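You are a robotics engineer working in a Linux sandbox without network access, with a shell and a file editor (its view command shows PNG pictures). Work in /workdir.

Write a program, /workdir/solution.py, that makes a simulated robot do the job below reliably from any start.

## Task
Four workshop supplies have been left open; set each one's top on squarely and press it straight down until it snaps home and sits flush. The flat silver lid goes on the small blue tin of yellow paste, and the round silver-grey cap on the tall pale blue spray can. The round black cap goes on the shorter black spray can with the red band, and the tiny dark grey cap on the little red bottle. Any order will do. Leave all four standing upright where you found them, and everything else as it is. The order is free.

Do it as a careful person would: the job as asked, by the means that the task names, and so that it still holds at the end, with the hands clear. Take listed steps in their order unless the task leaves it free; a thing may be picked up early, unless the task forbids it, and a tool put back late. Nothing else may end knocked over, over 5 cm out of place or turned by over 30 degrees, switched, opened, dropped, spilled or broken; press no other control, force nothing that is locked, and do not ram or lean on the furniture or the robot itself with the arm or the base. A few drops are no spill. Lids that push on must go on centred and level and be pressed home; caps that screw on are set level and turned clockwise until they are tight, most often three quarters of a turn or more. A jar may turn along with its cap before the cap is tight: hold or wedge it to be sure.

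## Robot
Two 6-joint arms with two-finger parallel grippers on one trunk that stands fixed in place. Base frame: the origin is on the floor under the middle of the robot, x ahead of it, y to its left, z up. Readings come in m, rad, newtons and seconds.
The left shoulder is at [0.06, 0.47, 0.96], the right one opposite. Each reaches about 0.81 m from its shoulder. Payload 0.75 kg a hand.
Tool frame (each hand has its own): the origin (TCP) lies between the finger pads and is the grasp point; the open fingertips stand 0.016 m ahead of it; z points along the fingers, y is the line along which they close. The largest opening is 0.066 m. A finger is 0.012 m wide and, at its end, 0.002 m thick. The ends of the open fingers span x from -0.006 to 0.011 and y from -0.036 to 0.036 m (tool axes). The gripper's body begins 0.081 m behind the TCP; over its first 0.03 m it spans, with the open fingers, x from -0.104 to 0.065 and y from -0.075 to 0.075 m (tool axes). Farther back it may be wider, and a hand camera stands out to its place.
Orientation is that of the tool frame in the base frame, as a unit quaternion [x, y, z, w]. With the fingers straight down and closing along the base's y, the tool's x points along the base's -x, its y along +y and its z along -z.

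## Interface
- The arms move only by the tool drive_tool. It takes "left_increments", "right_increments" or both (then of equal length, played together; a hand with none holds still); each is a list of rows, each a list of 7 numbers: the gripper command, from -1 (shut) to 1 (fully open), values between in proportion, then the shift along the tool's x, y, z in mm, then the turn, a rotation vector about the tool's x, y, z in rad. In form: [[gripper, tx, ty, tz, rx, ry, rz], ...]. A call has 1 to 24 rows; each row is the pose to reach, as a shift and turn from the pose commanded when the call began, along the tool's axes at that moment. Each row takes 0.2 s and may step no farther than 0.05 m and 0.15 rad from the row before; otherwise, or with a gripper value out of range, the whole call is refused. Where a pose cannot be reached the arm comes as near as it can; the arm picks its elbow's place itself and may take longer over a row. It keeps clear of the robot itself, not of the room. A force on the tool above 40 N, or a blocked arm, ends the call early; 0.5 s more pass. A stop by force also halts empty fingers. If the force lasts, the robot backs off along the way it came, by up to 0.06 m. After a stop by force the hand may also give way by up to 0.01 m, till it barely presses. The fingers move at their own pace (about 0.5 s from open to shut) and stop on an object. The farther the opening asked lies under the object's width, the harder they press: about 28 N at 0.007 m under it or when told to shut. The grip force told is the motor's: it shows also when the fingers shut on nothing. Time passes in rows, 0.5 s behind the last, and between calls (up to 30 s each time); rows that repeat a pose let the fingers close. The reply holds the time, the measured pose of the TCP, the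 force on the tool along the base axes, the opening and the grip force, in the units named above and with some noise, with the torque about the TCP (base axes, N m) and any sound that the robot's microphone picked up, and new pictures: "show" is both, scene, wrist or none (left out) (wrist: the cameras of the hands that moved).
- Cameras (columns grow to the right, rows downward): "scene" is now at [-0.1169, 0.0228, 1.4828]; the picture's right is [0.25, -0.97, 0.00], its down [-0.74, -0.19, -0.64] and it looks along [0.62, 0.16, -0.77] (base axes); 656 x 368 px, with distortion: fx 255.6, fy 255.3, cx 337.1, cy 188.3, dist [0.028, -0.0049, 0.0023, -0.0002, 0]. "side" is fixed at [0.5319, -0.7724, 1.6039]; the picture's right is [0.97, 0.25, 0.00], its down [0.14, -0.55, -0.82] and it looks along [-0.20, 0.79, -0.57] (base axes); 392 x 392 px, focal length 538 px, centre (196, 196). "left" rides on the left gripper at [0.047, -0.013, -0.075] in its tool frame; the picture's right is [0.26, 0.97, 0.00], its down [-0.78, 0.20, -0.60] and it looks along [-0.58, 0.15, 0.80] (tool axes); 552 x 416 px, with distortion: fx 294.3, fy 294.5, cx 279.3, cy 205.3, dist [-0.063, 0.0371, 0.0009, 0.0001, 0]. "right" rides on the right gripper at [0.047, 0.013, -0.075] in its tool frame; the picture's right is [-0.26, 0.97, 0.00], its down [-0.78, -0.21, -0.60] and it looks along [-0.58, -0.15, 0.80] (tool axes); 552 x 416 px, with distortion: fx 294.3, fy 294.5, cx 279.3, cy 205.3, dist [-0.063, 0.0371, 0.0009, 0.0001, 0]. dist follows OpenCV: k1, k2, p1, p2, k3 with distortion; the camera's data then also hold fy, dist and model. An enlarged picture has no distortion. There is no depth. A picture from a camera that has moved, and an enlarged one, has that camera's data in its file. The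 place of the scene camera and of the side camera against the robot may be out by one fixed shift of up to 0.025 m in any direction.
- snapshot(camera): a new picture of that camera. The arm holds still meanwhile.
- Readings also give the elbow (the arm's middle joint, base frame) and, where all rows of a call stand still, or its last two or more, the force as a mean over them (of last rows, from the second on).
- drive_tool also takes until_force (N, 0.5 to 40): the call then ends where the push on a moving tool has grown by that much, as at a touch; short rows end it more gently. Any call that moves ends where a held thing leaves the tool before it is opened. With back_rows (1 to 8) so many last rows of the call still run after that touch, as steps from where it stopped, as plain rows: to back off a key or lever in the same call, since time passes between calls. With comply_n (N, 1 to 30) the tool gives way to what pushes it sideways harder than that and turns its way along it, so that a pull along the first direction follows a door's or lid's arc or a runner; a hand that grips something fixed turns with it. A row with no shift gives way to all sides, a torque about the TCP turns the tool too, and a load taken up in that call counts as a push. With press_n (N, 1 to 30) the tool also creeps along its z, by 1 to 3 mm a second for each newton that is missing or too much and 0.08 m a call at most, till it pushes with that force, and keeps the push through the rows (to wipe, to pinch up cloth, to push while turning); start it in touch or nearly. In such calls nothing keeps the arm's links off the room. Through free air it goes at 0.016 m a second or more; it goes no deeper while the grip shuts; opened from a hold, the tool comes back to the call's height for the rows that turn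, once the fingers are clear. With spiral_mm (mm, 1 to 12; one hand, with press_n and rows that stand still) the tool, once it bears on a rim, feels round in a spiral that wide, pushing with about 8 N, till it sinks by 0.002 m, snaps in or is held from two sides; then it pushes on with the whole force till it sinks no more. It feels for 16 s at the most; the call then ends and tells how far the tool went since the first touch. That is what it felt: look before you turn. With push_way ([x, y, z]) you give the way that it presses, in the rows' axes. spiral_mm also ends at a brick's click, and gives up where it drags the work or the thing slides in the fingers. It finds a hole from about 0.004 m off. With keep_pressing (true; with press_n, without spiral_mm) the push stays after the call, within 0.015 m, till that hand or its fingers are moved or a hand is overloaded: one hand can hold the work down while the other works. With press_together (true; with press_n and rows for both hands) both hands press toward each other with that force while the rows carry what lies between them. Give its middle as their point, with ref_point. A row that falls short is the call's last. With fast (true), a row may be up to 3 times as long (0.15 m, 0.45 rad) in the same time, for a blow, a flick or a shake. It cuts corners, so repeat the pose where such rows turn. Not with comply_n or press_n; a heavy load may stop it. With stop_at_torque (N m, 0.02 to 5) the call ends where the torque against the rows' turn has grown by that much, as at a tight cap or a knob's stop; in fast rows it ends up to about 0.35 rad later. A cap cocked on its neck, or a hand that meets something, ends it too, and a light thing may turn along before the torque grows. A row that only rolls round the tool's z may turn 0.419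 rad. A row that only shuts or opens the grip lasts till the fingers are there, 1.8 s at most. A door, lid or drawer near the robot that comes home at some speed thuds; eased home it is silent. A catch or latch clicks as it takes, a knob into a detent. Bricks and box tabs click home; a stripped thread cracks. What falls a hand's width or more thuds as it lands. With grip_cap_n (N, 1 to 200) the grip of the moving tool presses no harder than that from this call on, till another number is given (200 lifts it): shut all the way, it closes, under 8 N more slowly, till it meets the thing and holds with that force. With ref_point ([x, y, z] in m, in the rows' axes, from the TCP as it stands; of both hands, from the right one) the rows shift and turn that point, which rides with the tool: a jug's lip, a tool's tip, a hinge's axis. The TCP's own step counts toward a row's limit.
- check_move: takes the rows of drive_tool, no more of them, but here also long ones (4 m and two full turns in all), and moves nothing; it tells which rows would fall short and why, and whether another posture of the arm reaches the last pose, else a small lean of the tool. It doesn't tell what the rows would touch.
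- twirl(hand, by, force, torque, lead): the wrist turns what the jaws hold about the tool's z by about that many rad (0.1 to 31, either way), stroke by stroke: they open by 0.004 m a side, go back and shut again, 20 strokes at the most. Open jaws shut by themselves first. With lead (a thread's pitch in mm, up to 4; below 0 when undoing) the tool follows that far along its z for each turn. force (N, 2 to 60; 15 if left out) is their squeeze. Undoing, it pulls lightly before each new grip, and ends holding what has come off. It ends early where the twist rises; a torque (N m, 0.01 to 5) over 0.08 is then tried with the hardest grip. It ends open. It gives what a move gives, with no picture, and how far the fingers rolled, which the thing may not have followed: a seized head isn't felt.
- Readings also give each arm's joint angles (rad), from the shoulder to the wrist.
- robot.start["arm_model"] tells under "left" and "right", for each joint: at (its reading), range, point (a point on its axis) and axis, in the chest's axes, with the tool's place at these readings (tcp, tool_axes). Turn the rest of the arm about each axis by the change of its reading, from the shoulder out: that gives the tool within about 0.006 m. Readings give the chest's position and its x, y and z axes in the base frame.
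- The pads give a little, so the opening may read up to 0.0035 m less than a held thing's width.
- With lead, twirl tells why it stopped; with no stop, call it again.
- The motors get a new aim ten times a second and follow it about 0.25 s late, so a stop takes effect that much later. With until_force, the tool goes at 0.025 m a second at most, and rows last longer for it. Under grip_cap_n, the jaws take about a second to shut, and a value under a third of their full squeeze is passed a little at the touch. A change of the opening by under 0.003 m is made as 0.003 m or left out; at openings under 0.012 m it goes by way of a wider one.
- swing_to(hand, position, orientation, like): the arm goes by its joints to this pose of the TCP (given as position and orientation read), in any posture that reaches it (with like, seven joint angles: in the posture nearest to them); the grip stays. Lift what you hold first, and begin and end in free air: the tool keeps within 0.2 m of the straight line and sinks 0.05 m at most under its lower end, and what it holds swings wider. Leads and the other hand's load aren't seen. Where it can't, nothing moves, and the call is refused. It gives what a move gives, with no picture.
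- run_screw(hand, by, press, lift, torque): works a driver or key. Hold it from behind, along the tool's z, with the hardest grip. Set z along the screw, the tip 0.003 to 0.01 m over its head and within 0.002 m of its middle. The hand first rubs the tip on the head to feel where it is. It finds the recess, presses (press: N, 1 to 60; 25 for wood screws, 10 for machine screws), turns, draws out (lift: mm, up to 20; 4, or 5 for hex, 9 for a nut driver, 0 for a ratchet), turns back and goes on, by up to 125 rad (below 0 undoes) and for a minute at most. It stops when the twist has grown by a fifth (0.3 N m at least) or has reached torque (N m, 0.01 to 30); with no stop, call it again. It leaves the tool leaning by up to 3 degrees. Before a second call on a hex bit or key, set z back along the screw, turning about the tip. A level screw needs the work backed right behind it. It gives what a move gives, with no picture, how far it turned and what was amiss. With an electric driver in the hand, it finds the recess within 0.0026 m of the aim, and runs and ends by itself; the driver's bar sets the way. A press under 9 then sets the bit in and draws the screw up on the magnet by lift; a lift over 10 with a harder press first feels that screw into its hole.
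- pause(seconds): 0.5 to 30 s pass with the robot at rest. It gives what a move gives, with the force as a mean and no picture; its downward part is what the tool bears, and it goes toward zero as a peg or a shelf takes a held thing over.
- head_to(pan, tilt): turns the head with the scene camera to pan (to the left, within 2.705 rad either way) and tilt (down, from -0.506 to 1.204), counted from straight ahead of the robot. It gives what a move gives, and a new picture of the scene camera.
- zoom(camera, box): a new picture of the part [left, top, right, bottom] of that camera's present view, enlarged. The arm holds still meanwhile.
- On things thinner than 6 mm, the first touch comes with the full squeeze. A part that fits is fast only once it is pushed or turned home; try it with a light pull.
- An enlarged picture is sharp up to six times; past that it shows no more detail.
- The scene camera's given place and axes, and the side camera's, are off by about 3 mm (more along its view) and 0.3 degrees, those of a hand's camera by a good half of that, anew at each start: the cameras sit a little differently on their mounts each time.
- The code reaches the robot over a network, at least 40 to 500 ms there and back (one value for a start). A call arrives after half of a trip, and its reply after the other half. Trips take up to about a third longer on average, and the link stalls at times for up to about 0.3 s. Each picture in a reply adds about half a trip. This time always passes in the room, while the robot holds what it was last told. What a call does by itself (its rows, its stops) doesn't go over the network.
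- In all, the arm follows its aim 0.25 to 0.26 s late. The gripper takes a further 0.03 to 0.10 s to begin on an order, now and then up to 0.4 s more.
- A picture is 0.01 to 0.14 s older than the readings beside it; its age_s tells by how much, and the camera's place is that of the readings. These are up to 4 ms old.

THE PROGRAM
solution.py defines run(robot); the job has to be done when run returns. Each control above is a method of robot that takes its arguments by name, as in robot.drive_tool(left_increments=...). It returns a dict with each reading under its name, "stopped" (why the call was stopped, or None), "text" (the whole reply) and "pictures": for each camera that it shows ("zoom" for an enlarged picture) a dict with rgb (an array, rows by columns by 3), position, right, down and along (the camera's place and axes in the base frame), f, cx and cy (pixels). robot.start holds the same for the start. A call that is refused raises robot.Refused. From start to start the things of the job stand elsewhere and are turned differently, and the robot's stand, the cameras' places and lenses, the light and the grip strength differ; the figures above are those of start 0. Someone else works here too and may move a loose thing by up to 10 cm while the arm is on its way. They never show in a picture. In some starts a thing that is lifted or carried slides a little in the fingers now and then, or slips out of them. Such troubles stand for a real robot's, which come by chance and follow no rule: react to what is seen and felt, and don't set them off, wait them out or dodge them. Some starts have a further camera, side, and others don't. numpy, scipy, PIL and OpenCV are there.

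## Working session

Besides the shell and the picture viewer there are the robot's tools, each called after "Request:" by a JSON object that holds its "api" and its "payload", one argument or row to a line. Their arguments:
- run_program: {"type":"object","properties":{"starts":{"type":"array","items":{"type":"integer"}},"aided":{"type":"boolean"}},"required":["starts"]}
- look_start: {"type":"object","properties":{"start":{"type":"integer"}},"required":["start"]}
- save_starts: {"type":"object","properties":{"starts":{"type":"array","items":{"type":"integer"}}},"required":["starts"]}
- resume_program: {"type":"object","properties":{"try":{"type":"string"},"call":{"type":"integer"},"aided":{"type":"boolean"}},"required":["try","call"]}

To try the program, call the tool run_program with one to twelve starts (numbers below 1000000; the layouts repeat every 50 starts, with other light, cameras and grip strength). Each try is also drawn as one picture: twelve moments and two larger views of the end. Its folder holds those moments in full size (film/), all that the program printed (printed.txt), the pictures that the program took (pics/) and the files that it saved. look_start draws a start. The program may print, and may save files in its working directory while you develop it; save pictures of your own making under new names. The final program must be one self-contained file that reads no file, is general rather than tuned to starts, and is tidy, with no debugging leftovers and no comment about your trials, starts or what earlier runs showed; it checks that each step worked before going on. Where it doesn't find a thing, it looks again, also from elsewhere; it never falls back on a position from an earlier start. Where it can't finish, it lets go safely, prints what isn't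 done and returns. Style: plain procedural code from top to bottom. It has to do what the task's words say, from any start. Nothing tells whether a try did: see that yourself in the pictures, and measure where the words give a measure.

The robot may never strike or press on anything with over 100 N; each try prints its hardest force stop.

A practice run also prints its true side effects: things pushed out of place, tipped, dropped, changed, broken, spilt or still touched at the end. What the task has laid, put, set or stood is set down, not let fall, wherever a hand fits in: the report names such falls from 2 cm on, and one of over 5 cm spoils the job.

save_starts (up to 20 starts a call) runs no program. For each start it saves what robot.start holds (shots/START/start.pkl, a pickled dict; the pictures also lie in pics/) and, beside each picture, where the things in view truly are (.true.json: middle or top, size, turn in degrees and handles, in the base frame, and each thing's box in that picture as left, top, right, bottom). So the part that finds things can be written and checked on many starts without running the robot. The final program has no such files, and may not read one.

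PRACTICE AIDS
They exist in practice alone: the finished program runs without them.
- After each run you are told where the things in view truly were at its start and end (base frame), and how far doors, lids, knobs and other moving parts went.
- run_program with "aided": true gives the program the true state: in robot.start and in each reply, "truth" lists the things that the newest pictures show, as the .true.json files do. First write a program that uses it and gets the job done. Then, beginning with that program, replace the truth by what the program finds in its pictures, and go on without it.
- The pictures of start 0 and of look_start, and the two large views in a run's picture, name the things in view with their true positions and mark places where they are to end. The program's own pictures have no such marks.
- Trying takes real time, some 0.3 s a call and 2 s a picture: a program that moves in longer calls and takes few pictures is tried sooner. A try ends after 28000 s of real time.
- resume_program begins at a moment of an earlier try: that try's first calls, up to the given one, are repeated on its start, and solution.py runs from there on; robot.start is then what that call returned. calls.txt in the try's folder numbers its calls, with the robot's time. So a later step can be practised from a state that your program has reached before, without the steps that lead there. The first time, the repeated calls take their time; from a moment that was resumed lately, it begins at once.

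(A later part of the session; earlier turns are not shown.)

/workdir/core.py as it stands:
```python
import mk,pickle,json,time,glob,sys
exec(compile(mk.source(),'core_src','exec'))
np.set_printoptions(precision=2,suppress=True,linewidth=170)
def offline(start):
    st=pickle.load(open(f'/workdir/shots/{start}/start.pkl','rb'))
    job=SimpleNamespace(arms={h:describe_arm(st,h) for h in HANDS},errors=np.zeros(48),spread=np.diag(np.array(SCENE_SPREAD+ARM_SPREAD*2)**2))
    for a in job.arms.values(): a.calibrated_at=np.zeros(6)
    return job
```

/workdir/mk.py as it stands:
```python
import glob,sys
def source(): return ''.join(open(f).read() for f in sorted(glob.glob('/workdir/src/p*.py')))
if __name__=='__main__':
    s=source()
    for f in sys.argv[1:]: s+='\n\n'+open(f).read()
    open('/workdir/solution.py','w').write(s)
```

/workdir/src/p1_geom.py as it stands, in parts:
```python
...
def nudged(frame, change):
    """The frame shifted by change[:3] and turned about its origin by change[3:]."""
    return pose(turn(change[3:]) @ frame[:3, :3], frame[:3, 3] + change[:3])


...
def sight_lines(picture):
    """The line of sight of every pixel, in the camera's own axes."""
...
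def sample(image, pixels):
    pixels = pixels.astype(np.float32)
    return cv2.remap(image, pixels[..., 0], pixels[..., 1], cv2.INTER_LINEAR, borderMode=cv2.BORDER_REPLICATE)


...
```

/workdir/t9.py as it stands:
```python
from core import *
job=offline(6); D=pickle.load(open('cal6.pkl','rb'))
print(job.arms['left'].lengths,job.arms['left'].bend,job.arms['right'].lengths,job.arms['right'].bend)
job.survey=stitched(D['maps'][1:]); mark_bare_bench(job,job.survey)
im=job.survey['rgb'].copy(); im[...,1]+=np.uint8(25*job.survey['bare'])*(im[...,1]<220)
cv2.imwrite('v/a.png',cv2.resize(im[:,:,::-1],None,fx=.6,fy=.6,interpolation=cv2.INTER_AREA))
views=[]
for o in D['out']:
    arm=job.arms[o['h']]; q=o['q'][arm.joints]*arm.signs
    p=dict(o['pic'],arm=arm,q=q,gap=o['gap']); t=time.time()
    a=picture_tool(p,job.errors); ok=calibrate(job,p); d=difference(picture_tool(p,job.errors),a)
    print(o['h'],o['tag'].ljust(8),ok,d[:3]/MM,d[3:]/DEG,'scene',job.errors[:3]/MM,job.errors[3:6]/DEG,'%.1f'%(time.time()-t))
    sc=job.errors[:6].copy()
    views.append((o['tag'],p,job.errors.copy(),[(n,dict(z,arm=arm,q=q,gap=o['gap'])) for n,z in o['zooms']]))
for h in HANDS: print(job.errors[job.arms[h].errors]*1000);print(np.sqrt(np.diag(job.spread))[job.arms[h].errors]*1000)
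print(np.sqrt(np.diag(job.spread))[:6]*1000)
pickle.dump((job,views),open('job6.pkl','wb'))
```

View /workdir/v/a.png

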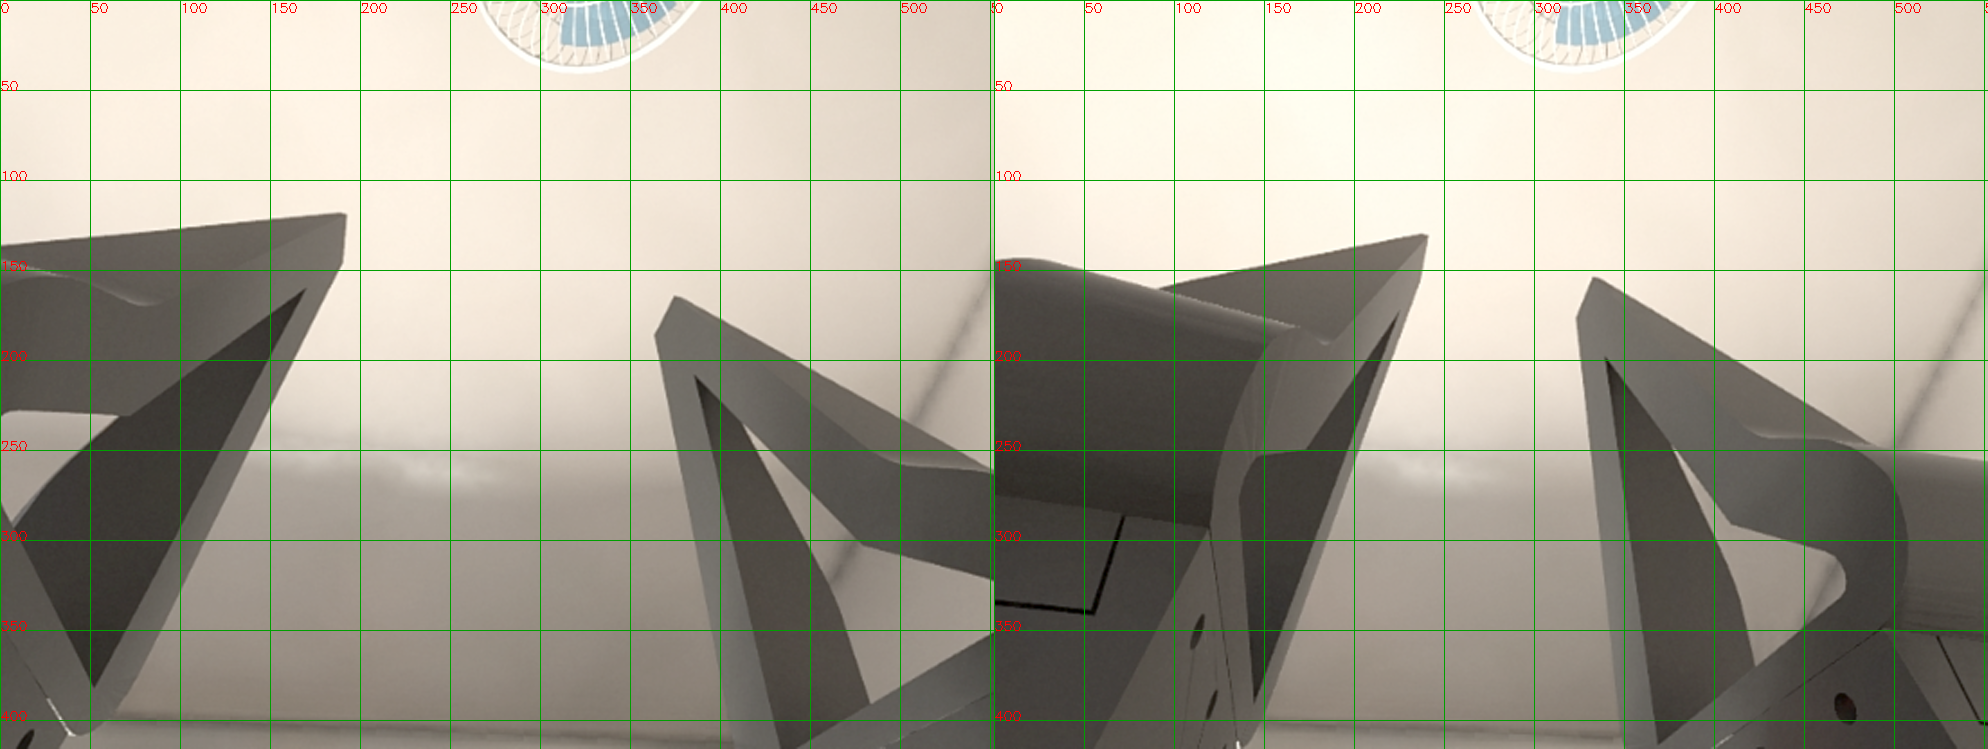

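```bash
cd /workdir; cat >> core.py <<'E'
def fix(p,**kw): return dict(p,cx=p['cx']-.5,cy=p['cy']-.5,**kw)
E
sed -i "s/stitched(D\['maps'\]\[1:\])/stitched([fix(m) for m in D['maps'][1:]])/; s/p=dict(o\['pic'\]/p=fix(o['pic']/; s/(n,dict(z,/(n,fix(z,/" t9.py; python3 t9.py | cut -c1-150 | tail -22 | grep -v False
cat > t11.py <<'E'
from core import *
job,views=pickle.load(open('job6.pkl','rb'))
p=[p for tag,p,e,zs in views if tag=='fingers'][-4]
arm=p['arm']; C=nudged(arm.mount,job.errors[arm.errors][9:15]); L=sight_lines(p)
def bp(u,v,y):
    d=C[:3,:3]@sample(L.astype(np.float32),np.array([[[u-.22,v-.22]]]))[0,0]; return (C[:3,3]+d*(y-C[1,3])/d[1])/MM
for u,v in [(192.5,118.8),(190.5,146),(77,376),(82,170),(170,160),(52,382)]: print(bp(u,v,-.033))
for u,v in [(375,164),(363.8,186),(404,414),(386,208),(500,257),(478,303)]: print(bp(u,v,.033))
for u,v in [(241.5,130.5),(237,156),(145,405),(184,192),(152,198),(119,293)]: print(bp(u,v,-.0164))
for u,v in [(333,153.5),(323.5,176),(352,414),(427,243),(470,247),(497,265),(507,300),(495,347)]: print(bp(u,v,.0164))
E
python3 t11.py
```

```text
right fingers  True [ 0.25 -0.28 -0.08] [ 0.    0.02 -0.03] scene [ 2.93  6.32 -6.45] [-0.51  0.16 -0.17] 0.3
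right c        True [1.08 0.85 0.2 ] [ 0.06 -0.03 -0.02] scene [ 3.4   6.98 -6.43] [-0.51  0.17 -0.19] 0.2
right zinc     True [ 0.32 -0.09  0.44] [ 0.11 -0.03 -0.03] scene [ 4.17  6.85 -7.17] [-0.52  0.17 -0.2 ] 0.2
right zinc     True [0.34 0.96 0.2 ] [ 0.06 -0.03 -0.02] scene [ 4.33  6.8  -7.57] [-0.52  0.17 -0.21] 0.2
left c        True [-2.06  5.64  4.41] [ 3.01 -0.45 -1.43] scene [ 4.95  8.9  -7.18] [-0.53  0.17 -0.21] 0.3
left c        True [-0.22 -1.93 -1.07] [-0.04  0.04  0.08] scene [ 3.88  9.3  -7.29] [-0.54  0.16 -0.11] 0.3
left c        True [ 0.73 -0.51 -1.77] [ 0.04 -0.03 -0.15] scene [ 4.5   8.98 -7.47] [-0.55  0.17 -0.13] 0.4
left bottle   True [-1.02  0.91 -1.25] [-0.01  0.09  0.12] scene [ 4.37  8.44 -7.66] [-0.55  0.17 -0.1 ] 0.3
left bottle   True [ 0.54 -0.03 -0.18] [-0.03 -0.04  0.04] scene [ 4.54  8.56 -7.76] [-0.55  0.17 -0.11] 0.2
left bc       True [-0.76 -1.53 -0.86] [-0.13  0.1  -0.01] scene [ 5.19  8.44 -8.12] [-0.56  0.17 -0.12] 0.3
left c        True [ 0.41 -0.1   0.74] [ 0.02 -0.03 -0.04] scene [ 5.9   8.47 -8.65] [-0.56  0.17 -0.13] 0.3
left glue     True [-0.12 -0.19  0.13] [-0.02 -0.05 -0.01] scene [ 5.86  8.4  -8.71] [-0.56  0.17 -0.12] 0.2
left glue     True [ 0.37 -0.02  0.21] [-0.04 -0.05  0.04] scene [ 5.98  8.44 -8.86] [-0.57  0.17 -0.12] 0.3
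[-17.17   0.89   0.52  54.05   6.67  24.92  -0.13   0.18  -0.01   2.72  -2.    -3.08  -2.34  -0.66   0.55  -1.05  -1.49   0.4    1.01  -0.25   0.78]
[3.33 3.17 3.75 1.5  2.36 4.73 0.47 1.68 4.74 0.5  0.53 0.71 1.37 1.48 4.31 2.09 1.87 1.52 2.97 2.94 2.89]
[  6.34   9.36 -12.12 -32.73  32.23 -27.42  -0.42  -1.54   5.76   0.24  -0.46  -1.72   4.57  -3.15  -0.34   1.     0.81  -0.26   3.11  -0.4    2.09]
[3.06 3.53 3.08 1.58 2.02 4.69 0.33 1.4  4.4  0.36 0.4  0.72 1.07 1.05 4.31 2.09 1.75 1.48 2.38 2.7  2.6 ]
[1.87 1.83 1.   0.53 0.56 2.78]
[  8.32 -33.    15.39]
[ -2.42 -33.    16.54]
[ -6.96 -33.   -58.66]
[ 26.22 -33.   -48.54]
[  5.99 -33.    -9.24]
[  0.82 -33.   -62.51]
[ 8.34 33.   15.14]
[-1.52 33.   15.07]
[-17.9   33.   -55.36]
[ 3.82 33.   -5.64]
[ 23.05  33.   -44.26]
[ 14.21  33.   -47.67]
[  9.11 -16.4   13.62]
[ -6.46 -16.4   24.52]
[ 32.56 -16.4  -74.05]
[ 41.56 -16.4  -68.99]
[ 44.18 -16.4  -73.  ]
[ 43.06 -16.4  -75.21]
[ 8.54 16.4  14.56]
[-1.21 16.4  14.84]
[-10.85  16.4  -58.72]
[ 24.4   16.4  -46.38]
[ 29.99  16.4  -52.72]
[ 31.4  16.4 -57. ]
[ 29.83  16.4  -60.61]
[ 25.4   16.4  -63.53]
```

```bash
cd /workdir; ls -la . src v runs | head -120; cat src/p1_geom.py
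```

```text
.:
total 85708
drwxr-xr-x  9 agent agent     4096 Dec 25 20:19 .
drwxr-xr-x 22 root  root      4096 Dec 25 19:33 ..
drwxr-xr-x  2 agent agent     4096 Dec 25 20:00 __pycache__
-rw-r--r--  1 agent agent 36277237 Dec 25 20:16 cal6.pkl
-rw-r--r--  1 agent agent      512 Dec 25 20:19 core.py
-rw-r--r--  1 agent agent     4218 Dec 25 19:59 dev.py
-rw-r--r--  1 agent agent 51179739 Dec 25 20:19 job6.pkl
-rw-r--r--  1 agent agent    84938 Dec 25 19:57 loc0.pkl
-rw-r--r--  1 agent agent    95655 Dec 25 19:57 loc6.pkl
-rw-r--r--  1 agent agent      248 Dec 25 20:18 mk.py
-rw-r--r--  1 agent agent      645 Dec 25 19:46 mont.py
drwxr-xr-x  2 agent agent     4096 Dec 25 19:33 pics
-rw-r--r--  1 agent agent       66 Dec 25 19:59 rr.py
drwxr-xr-x 11 agent agent     4096 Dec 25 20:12 runs
drwxr-xr-x 32 agent agent     4096 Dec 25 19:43 shots
-rw-r--r--  1 agent agent     2757 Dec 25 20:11 solution.py
drwxr-xr-x  2 agent agent     4096 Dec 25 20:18 src
drwxr-xr-x  3 agent agent     4096 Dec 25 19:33 start0
-rw-r--r--  1 agent agent      914 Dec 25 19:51 t1.py
-rw-r--r--  1 agent agent     1153 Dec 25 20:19 t10.py
-rw-r--r--  1 agent agent      741 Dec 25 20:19 t11.py
-rw-r--r--  1 agent agent      993 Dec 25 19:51 t2.py
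-rw-r--r--  1 agent agent     2082 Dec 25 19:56 t3.py
-rw-r--r--  1 agent agent     4167 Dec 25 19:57 t4.py
-rw-r--r--  1 agent agent     2771 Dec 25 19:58 t5.py
-rw-r--r--  1 agent agent      622 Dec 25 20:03 t6.py
-rw-r--r--  1 agent agent      289 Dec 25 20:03 t7.py
-rw-r--r--  1 agent agent      328 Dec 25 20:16 t8.py
-rw-r--r--  1 agent agent     1163 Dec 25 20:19 t9.py
-rw-r--r--  1 agent agent      685 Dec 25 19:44 tab.py
drwxr-xr-x  2 agent agent     4096 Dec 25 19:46 v

runs:
total 44
drwxr-xr-x 11 agent agent 4096 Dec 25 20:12 .
drwxr-xr-x  9 agent agent 4096 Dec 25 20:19 ..
drwxr-xr-x  4 agent agent 4096 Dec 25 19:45 003_start0
drwxr-xr-x  4 agent agent 4096 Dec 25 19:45 004_start0
drwxr-xr-x  4 agent agent 4096 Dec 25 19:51 005_start0
drwxr-xr-x  4 agent agent 4096 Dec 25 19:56 006_start0
drwxr-xr-x  4 agent agent 4096 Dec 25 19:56 006_start6
drwxr-xr-x  4 agent agent 4096 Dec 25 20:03 007_start3
drwxr-xr-x  4 agent agent 4096 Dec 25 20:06 008_start3
drwxr-xr-x  4 agent agent 4096 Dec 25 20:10 009_start3
drwxr-xr-x  4 agent agent 4096 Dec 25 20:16 010_start6

src:
total 28
drwxr-xr-x 2 agent agent 4096 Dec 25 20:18 .
drwxr-xr-x 9 agent agent 4096 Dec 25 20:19 ..
-rw-r--r-- 1 agent agent 7355 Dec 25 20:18 p1_geom.py
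-rw-r--r-- 1 agent agent 8815 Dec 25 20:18 p2_calib.py

v:
total 10044
drwxr-xr-x 2 agent agent    4096 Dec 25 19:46 .
drwxr-xr-x 9 agent agent    4096 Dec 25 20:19 ..
-rw-r--r-- 1 agent agent  789369 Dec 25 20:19 a.png
-rw-r--r-- 1 agent agent 1197045 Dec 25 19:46 b.png
-rw-r--r-- 1 agent agent 3953050 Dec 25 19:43 scenes0.png
-rw-r--r-- 1 agent agent 4327552 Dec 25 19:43 scenes1.png
from types import SimpleNamespace

import cv2
import numpy as np
from numpy.linalg import inv, norm
from scipy.spatial import ConvexHull
from scipy.spatial.transform import Rotation

MM = 0.001
DEG = np.pi / 180
BENCH = 0.9  # height of the bench top; the calibration takes up any difference
UP = np.array([0.0, 0.0, 1.0])
HANDS = ("left", "right")


# ---------------------------------------------------------------- geometry

def unit(v):
    return v / norm(v, axis=-1, keepdims=True)


def turn(vector):
    return cv2.Rodrigues(np.array(vector, float))[0]


def turn_vector(rotation):
    return Rotation.from_matrix(rotation).as_rotvec()


def pose(rotation, place):
    frame = np.eye(4)
    frame[:3, :3], frame[:3, 3] = rotation, place
    return frame


def nudged(frame, change):
    """The frame shifted by change[:3] and turned about its origin by change[3:]."""
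    return pose(turn(change[3:]) @ frame[:3, :3], frame[:3, 3] + change[:3])


def shifted(frame, shift):
    return pose(frame[:3, :3], frame[:3, 3] + shift)


def difference(frame, other):
    """The change that takes other to frame."""
    return np.r_[frame[:3, 3] - other[:3, 3], turn_vector(frame[:3, :3] @ other[:3, :3].T)]


def placed(frame, points):
    return points @ frame[:3, :3].T + frame[:3, 3]


def standing(x, y, yaw=0.0):
    return pose(turn(UP * yaw), (x, y, BENCH))


def lean(frame):
    return np.arccos(np.clip(frame[2, 2], -1, 1))


def given_camera(picture):
    axes = np.array([picture["right"], picture["down"], picture["along"]]).T
    return pose(turn(turn_vector(axes)), picture["position"])


def project(picture, camera, points):
    seen = (points - camera[:3, 3]) @ camera[:3, :3]
    depth = np.maximum(seen[..., 2], 1e-4)
    x, y = seen[..., 0] / depth, seen[..., 1] / depth
    if "dist" in picture:
        k1, k2, p1, p2, k3 = picture["dist"]
        r2 = np.minimum(x * x + y * y, 3.0)
        gain = 1 + r2 * (k1 + r2 * (k2 + r2 * k3))
        x, y = (x * gain + 2 * p1 * x * y + p2 * (r2 + 2 * x * x),
                y * gain + p1 * (r2 + 2 * y * y) + 2 * p2 * x * y)
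    return np.stack([picture["cx"] + picture["f"] * x,
                     picture["cy"] + picture.get("fy", picture["f"]) * y], -1)


def sight_lines(picture):
    """The line of sight of every pixel, in the camera's own axes."""
    rows, columns = picture["rgb"].shape[:2]
    pixels = np.stack(np.meshgrid(np.arange(columns), np.arange(rows)), -1).astype(float)
    lens = np.array([[picture["f"], 0, picture["cx"]],
                     [0, picture.get("fy", picture["f"]), picture["cy"]], [0, 0, 1]])
    flat = cv2.undistortPoints(pixels.reshape(-1, 1, 2), lens, np.array(picture.get("dist", [0.0] * 5)))
    return np.dstack([flat.reshape(rows, columns, 2), np.ones((rows, columns))])


def on_bench(camera, lines):
    ways = lines @ camera[:3, :3].T
    return camera[:3, 3] + ways * ((BENCH - camera[2, 3]) / np.minimum(ways[..., 2:], -1e-3))


def in_picture(picture, pixels, border=0):
    rows, columns = picture["rgb"].shape[:2]
    return np.all((pixels >= border) & (pixels <= np.array([columns, rows]) - 1 - border), -1)


def sample(image, pixels):
    pixels = pixels.astype(np.float32)
    return cv2.remap(image, pixels[..., 0], pixels[..., 1], cv2.INTER_LINEAR, borderMode=cv2.BORDER_REPLICATE)


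def slopes(function, size, step=1e-5):
    """The derivatives at zero of a function of a vector, along a new last axis."""
    here = function(np.zeros(size))
    return np.stack([(function(change * step) - here) / step for change in np.eye(size)], -1)


# ---------------------------------------------------------------- the arms' kinematics

def about_y(angle):
    c, s, o = np.cos(angle), np.sin(angle), np.zeros_like(angle)
    return np.stack([c, o, s, o, o + 1, o, -s, o, c], -1).reshape(np.shape(angle) + (3, 3))


def about_z(angle):
    c, s, o = np.cos(angle), np.sin(angle), np.zeros_like(angle)
    return np.stack([c, -s, o, s, c, o, o, o, o + 1], -1).reshape(np.shape(angle) + (3, 3))


def describe_arm(start, hand):
    """Link lengths, limits and camera mount of one arm, with its state for the control."""
    model, joints = start["arm_model"][hand], [0, 1, 3, 4, 5, 6]
    chest = np.array(start["chest position"])
    shoulder, elbow, wrist = (chest + model["point"][k] for k in (1, 3, 5))
    tool = pose(turn(turn_vector(np.array(model["tool_axes"]).T)), chest + model["tcp"])
    mirror = np.sign(model["axis"][0][2])
    signs = np.array([mirror, 1, 1, mirror, 1, mirror])
    joint_angles = signs * np.array(model["at"])[joints]
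    upper = (elbow - shoulder) @ about_z(joint_angles[0])
    return SimpleNamespace(
        name=hand, shoulder=shoulder, signs=signs, joints=joints, limits=np.array(model["range"])[joints],
        lengths=(norm(upper), norm(wrist - elbow), norm(tool[:3, 3] - wrist)),
        bend=np.arctan2(upper[0], upper[2]) - joint_angles[1],
        mount=inv(tool) @ given_camera(start["pictures"][hand]),
        errors=np.arange(21) + 6 + 21 * HANDS.index(hand),
        command=tool, lead=np.zeros(6), way=np.zeros(6), grip=1.0, held=None)


def links(arm, q):
    """Elbow, wrist, tool axes and tool point for joint angles of any leading shape."""
    waist = about_z(q[..., 0])
    elbow = arm.shoulder + arm.lengths[0] * (waist @ about_y(q[..., 1] + arm.bend))[..., 2]
    forearm = waist @ about_y(q[..., 1] + q[..., 2])
    wrist = elbow + arm.lengths[1] * forearm[..., 2]
    axes = forearm @ about_z(q[..., 3]) @ about_y(q[..., 4]) @ about_z(q[..., 5])
    return elbow, wrist, axes, wrist + arm.lengths[2] * axes[..., 2]


def forward(arm, q):
    return pose(*links(arm, q)[2:])


def jacobian(arm, q):
    elbow, wrist, axes, tip = links(arm, q)
    across = about_z(q[0])[:, 1]
    hinges = np.array([UP, across, across, unit(wrist - elbow), axes @ about_z(-q[5])[:, 1], axes[:, 2]])
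    points = np.array([arm.shoulder, arm.shoulder, elbow, wrist, wrist, wrist])
    return np.vstack([np.cross(hinges, tip - points).T, hinges.T])


def inverse(arm, frames, flip=1):
    """Joint angles for tool frames of any leading shape; the elbow is straight where out of reach."""
    upper, fore, hand = arm.lengths
    wrist = frames[..., :3, 3] - hand * frames[..., :3, 2] - arm.shoulder
    waist = np.arctan2(wrist[..., 1], wrist[..., 0])
    elbow = np.arccos(np.clip((np.sum(wrist ** 2, -1) - upper ** 2 - fore ** 2) / (2 * upper * fore), -1, 1))
    slope = (np.arctan2(norm(wrist[..., :2], axis=-1), wrist[..., 2])
             - np.arctan2(fore * np.sin(elbow), upper + fore * np.cos(elbow)))
    rest = np.swapaxes(about_z(waist) @ about_y(slope + elbow), -1, -2) @ frames[..., :3, :3]
    return np.stack([waist, slope - arm.bend, elbow + arm.bend,
                     np.arctan2(flip * rest[..., 1, 2], flip * rest[..., 0, 2]),
                     flip * np.arccos(np.clip(rest[..., 2, 2], -1, 1)),
                     np.arctan2(flip * rest[..., 2, 1], -flip * rest[..., 2, 0])], -1)


def weight_torques(arm, q):
    """About what the shoulder, the elbow and the wrist bear of the arm's own weight (N m)."""
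    elbow, wrist, _, tip = links(arm, q)
    out = about_z(q[0])[:, 0]
    upper, fore, hand = (elbow - arm.shoulder) @ out, (wrist - elbow) @ out, (tip - wrist) @ out
    return np.array([20 * upper + 12 * fore + 2.5 * hand, 12 * fore + 2.5 * hand, 2.5 * hand])
```

```bash
cd /workdir; cat src/p2_calib.py; cat mk.py core.py mont.py rr.py t9.py
```

```text
# ---------------------------------------------------------------- calibration
# One Kalman state holds the scene camera's error (6 numbers) and, for each arm, its joints'
# offsets (6), its sag (3), its camera's seat (6) and a rest that drifts as the arm travels (6).
# It is measured by matching the bench's grain in a hand's picture with the survey picture.

SCENE_SPREAD = [15 * MM] * 3 + [0.35 * DEG] * 3
ARM_SPREAD = ([0.008] * 3 + [0.04] * 3 + [0.001, 0.002, 0.01] + [2 * MM] * 3 + [0.25 * DEG] * 3
              + [2 * MM, 2 * MM, 4 * MM] + [0.1 * DEG] * 3)
DRIFT = np.array([0.4 * MM] * 3 + [0.06 * DEG] * 3)  # for each root of a radian travelled


def tool_error(arm, errors, q):
    """The true tool frame in the axes of the one that is read."""
    bent = q + errors[:6]
    bent[[1, 2, 4]] += errors[6:9] * (weight_torques(arm, q) - (6.0, 3.5, 0.0))
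    return inv(forward(arm, q)) @ nudged(forward(arm, bent), errors[15:])


def true_tool(job, arm):
    return arm.read @ tool_error(arm, job.errors[arm.errors], arm.q)


def true_camera(job, picture, errors=None):
    errors = job.errors if errors is None else errors
    arm = picture["arm"]
    if arm is None:
        return nudged(given_camera(picture), errors[:6])
    return picture_tool(picture, errors) @ nudged(arm.mount, errors[arm.errors][9:15])


def picture_tool(picture, errors):
    arm = picture["arm"]
    return given_camera(picture) @ inv(arm.mount) @ tool_error(arm, errors[arm.errors], picture["q"])


def log_grey(picture):
    return np.log(picture["rgb"].astype(np.float32).mean(2) + 5)


def grain(grey, valid, blur):
    weight = valid.astype(np.float32)
    fine, coarse = (cv2.GaussianBlur(grey * weight, (0, 0), s) / (cv2.GaussianBlur(weight, (0, 0), s) + 1e-6)
                    for s in (blur, 5 * blur))
    return np.tanh((fine - coarse) / 0.04) * weight


def match_patches(expected, valid, seen, half, search):
    """Where patches of the expected picture lie in the one seen, and how sharply in each direction."""
    seen = cv2.copyMakeBorder(seen, search, search, search, search, cv2.BORDER_CONSTANT, value=0)
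    found = []
    for v in range(half, expected.shape[0] - half, half + 2):
        for u in range(half, expected.shape[1] - half, half + 2):
            patch = np.s_[v - half:v + half + 1, u - half:u + half + 1]
            if valid[patch].mean() < 0.85:
                continue
            window = seen[v - half:v + half + 1 + 2 * search, u - half:u + half + 1 + 2 * search]
            scores = cv2.matchTemplate(window, expected[patch], cv2.TM_CCOEFF_NORMED)
            _, best, _, (i, j) = cv2.minMaxLoc(scores)
            if best < 0.45 or min(i, j) == 0 or max(i, j) == 2 * search:
                continue
            near = scores[j - 1:j + 2, i - 1:i + 2].astype(float)
            skew = (near[0, 2] + near[2, 0] - near[0, 0] - near[2, 2]) / 4
            curve = np.array([[2 * best - near[1, 0] - near[1, 2], skew], [skew, 2 * best - near[0, 1] - near[2, 1]]])
            sharp, ways = np.linalg.eigh(curve)
            if sharp[0] > 1e-4:
                rest = np.linalg.solve(curve, [near[1, 2] - near[1, 0], near[2, 1] - near[0, 1]]) / 2
                there = np.array([u + i - search, v + j - search]) + np.clip(rest, -1, 1)
                found.append(((u, v), there, (ways * np.sqrt(sharp / sharp[1])).T))
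    return [np.array(column) for column in zip(*found)]


def robust_update(misses, slope, spread, tolerance):
    """Kalman step for pixel misses among which many are wrong: (change, new spread, number that agree)."""
    random, trust = np.random.default_rng(0), inv(spread)
    change, support = None, -1
    for _ in range(250):
        few = random.choice(len(misses), 3, replace=False)
        rows = slope[few].reshape(6, -1)
        guess = spread @ rows.T @ np.linalg.solve(rows @ spread @ rows.T + np.eye(6) * tolerance ** 2, misses[few].ravel())
        score = np.exp(-0.5 * np.sum((misses - slope @ guess) ** 2, 1) / tolerance ** 2).sum() - 0.1 * guess @ trust @ guess
        if change is None or score > support:
            change, support = guess, score
    rows = slope.reshape(2 * len(misses), -1)
    for _ in range(10):
        left = np.sum((misses - slope @ change) ** 2, 1) / tolerance ** 2
        weighted = rows.T * np.repeat(1 / (1 + left) ** 2, 2) / tolerance ** 2
        after = inv(trust + weighted @ rows)
        change = after @ weighted @ misses.ravel()
    return change, after, int(np.sum(left < 2))


def calibrate(job, picture):
    """Refine the calibration by one picture of a hand's camera; False if it shows too little bench."""
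    arm, survey = picture["arm"], job.survey
    drifting = arm.errors[15:]
    job.spread[drifting, drifting] += DRIFT ** 2 * np.abs(picture["q"] - arm.calibrated_at).sum()
    arm.calibrated_at = picture["q"]
    lines, grey, errors = sight_lines(picture), log_grey(picture), job.errors
    for blur, half, search, tolerance in ((1.6, 22, 50, 4.0), (1.1, 16, 8, 1.5), (1.0, 16, 3, 0.8)):
        camera, scene = true_camera(job, picture, errors), true_camera(job, survey, errors)
        spots = on_bench(camera, lines)
        there = project(survey, scene, spots)
        valid = ((sample(survey["bare"], there) > 0.99) & in_picture(survey, there)
                 & (norm(spots - camera[:3, 3], axis=-1) < 5 * (camera[2, 3] - BENCH)))
        matches = match_patches(grain(sample(survey["grey"], there), valid, blur), valid,
                                grain(grey, np.ones_like(valid), blur), half, search)
        if not matches or len(matches[0]) < 12:
            return False
        pixels, seen, sharpness = matches
        scene_lines = (spots[pixels[:, 1], pixels[:, 0]] - scene[:3, 3]) @ scene[:3, :3]

        def expected(change):
            marks = on_bench(true_camera(job, survey, errors + change), scene_lines)
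            return np.einsum("nij,nj->ni", sharpness, project(picture, true_camera(job, picture, errors + change), marks) - seen)

        slope = slopes(expected, len(errors))
        misses = slope @ (errors - job.errors) - expected(0 * errors)
        change, spread, agreeing = robust_update(misses, slope, job.spread, tolerance)
        errors = job.errors + change
    if agreeing < max(15, 0.5 * len(misses)):
        return False
    job.errors, job.spread = errors, (spread + spread.T) / 2
    return True


# ---------------------------------------------------------------- the survey picture

SURVEY_FOCUS = 1400.0


def stitched(tiles):
    """Enlarged pictures of one view, joined into one."""
    low = np.min([-np.array([t["cx"], t["cy"]]) / t["f"] for t in tiles], 0) * SURVEY_FOCUS
    high = np.max([(np.array(t["rgb"].shape[1::-1]) - 1 - (t["cx"], t["cy"])) / t["f"] for t in tiles], 0) * SURVEY_FOCUS
    size = tuple((high - low).astype(int))
    total, weight = np.zeros(size[::-1] + (3,), np.float32), np.zeros(size[::-1], np.float32)
    for tile in tiles:
        scale = SURVEY_FOCUS / tile["f"]
        warp = np.array([[scale, 0, -low[0] - scale * tile["cx"]], [0, scale, -low[1] - scale * tile["cy"]]])
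        ramps = [np.clip(np.minimum(np.arange(n), np.arange(n)[::-1]) - 2, 0, 30) for n in tile["rgb"].shape[:2]]
        share = cv2.warpAffine(np.outer(*ramps).astype(np.float32), warp, size)
        total += share[..., None] * cv2.warpAffine(tile["rgb"].astype(np.float32), warp, size, flags=cv2.INTER_CUBIC)
        weight += share
    covered = weight > 0
    total[covered] /= weight[covered, None]
    total[~covered] = np.median(total[covered][::50], 0)
    return dict(tiles[0], rgb=np.clip(total + 0.5, 0, 255).astype(np.uint8), covered=covered,
                f=SURVEY_FOCUS, cx=-low[0], cy=-low[1], arm=None)


def bench_colour(job, picture):
    """The bench's colour in a picture: the median over the part of it where the work stands."""
    spots = np.stack(np.meshgrid(np.arange(0.4, 0.7, 0.004), np.arange(-0.45, 0.45, 0.004), [BENCH]), -1).reshape(-1, 3)
    pixels = project(picture, true_camera(job, picture), spots)
    pixels = pixels[in_picture(picture, pixels)].astype(int)
    colours = picture["rgb"][pixels[:, 1], pixels[:, 0]] if len(pixels) > 30 else picture["rgb"].reshape(-1, 3)
    return np.median(colours, 0).astype(np.float32) + 5


def mark_bare_bench(job, survey):
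    """Note which pixels of the survey show the bench top itself."""
    colour = np.log((cv2.medianBlur(survey["rgb"], 9).astype(np.float32) + 5) / bench_colour(job, survey))
    plain = (np.abs(colour.mean(2)) < 0.42) & (np.ptp(colour, axis=2) < 0.2) & survey["covered"]
    _, labels, sizes, _ = cv2.connectedComponentsWithStats(cv2.erode(plain.astype(np.uint8), np.ones((7, 7))))
    survey["bare"] = (labels == 1 + np.argmax(sizes[1:, cv2.CC_STAT_AREA])).astype(np.float32)
    survey["grey"] = log_grey(survey)
import glob,sys
def source(): return ''.join(open(f).read() for f in sorted(glob.glob('/workdir/src/p*.py')))
if __name__=='__main__':
    s=source()
    for f in sys.argv[1:]: s+='\n\n'+open(f).read()
    open('/workdir/solution.py','w').write(s)
import mk,pickle,json,time,glob,sys
exec(compile(mk.source(),'core_src','exec'))
np.set_printoptions(precision=2,suppress=True,linewidth=170)
def offline(start):
    st=pickle.load(open(f'/workdir/shots/{start}/start.pkl','rb'))
    job=SimpleNamespace(arms={h:describe_arm(st,h) for h in HANDS},errors=np.zeros(48),spread=np.diag(np.array(SCENE_SPREAD+ARM_SPREAD*2)**2))
    for a in job.arms.values(): a.calibrated_at=np.zeros(6)
    return job
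def fix(p,**kw): return dict(p,cx=p['cx']-.5,cy=p['cy']-.5,**kw)
import sys
from PIL import Image, ImageDraw
def mont(out,files,cols=3,w=None,label=True):
    ims=[Image.open(f).convert('RGB') for f in files]
    if w: ims=[i.resize((w,int(i.height*w/i.width)),Image.LANCZOS) for i in ims]
    W=max(i.width for i in ims);H=max(i.height for i in ims)
    M=Image.new('RGB',(W*cols,H*((len(ims)+cols-1)//cols)))
    for k,i in enumerate(ims):
        if label: ImageDraw.Draw(i).text((2,2),'/'.join(files[k].split('/')[-3:])[-36:],fill=(255,255,0))
        M.paste(i,((k%cols)*W,(k//cols)*H))
    M.save(out)
if __name__=='__main__':
    mont(sys.argv[1],sys.argv[4:],int(sys.argv[2]),int(sys.argv[3]) or None)
import glob
def last(n=1): return sorted(glob.glob('runs/*'))[-n]
from core import *
job=offline(6); D=pickle.load(open('cal6.pkl','rb'))
print(job.arms['left'].lengths,job.arms['left'].bend,job.arms['right'].lengths,job.arms['right'].bend)
job.survey=stitched([fix(m) for m in D['maps'][1:]]); mark_bare_bench(job,job.survey)
im=job.survey['rgb'].copy(); im[...,1]+=np.uint8(25*job.survey['bare'])*(im[...,1]<220)
cv2.imwrite('v/a.png',cv2.resize(im[:,:,::-1],None,fx=.6,fy=.6,interpolation=cv2.INTER_AREA))
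views=[]
for o in D['out']:
    arm=job.arms[o['h']]; q=o['q'][arm.joints]*arm.signs
    p=fix(o['pic'],arm=arm,q=q,gap=o['gap']); t=time.time()
    a=picture_tool(p,job.errors); ok=calibrate(job,p); d=difference(picture_tool(p,job.errors),a)
    print(o['h'],o['tag'].ljust(8),ok,d[:3]/MM,d[3:]/DEG,'scene',job.errors[:3]/MM,job.errors[3:6]/DEG,'%.1f'%(time.time()-t))
    sc=job.errors[:6].copy()
    views.append((o['tag'],p,job.errors.copy(),[(n,fix(z,arm=arm,q=q,gap=o['gap'])) for n,z in o['zooms']]))
for h in HANDS: print(job.errors[job.arms[h].errors]*1000);print(np.sqrt(np.diag(job.spread))[job.arms[h].errors]*1000)
print(np.sqrt(np.diag(job.spread))[:6]*1000)
pickle.dump((job,views),open('job6.pkl','wb'))
```

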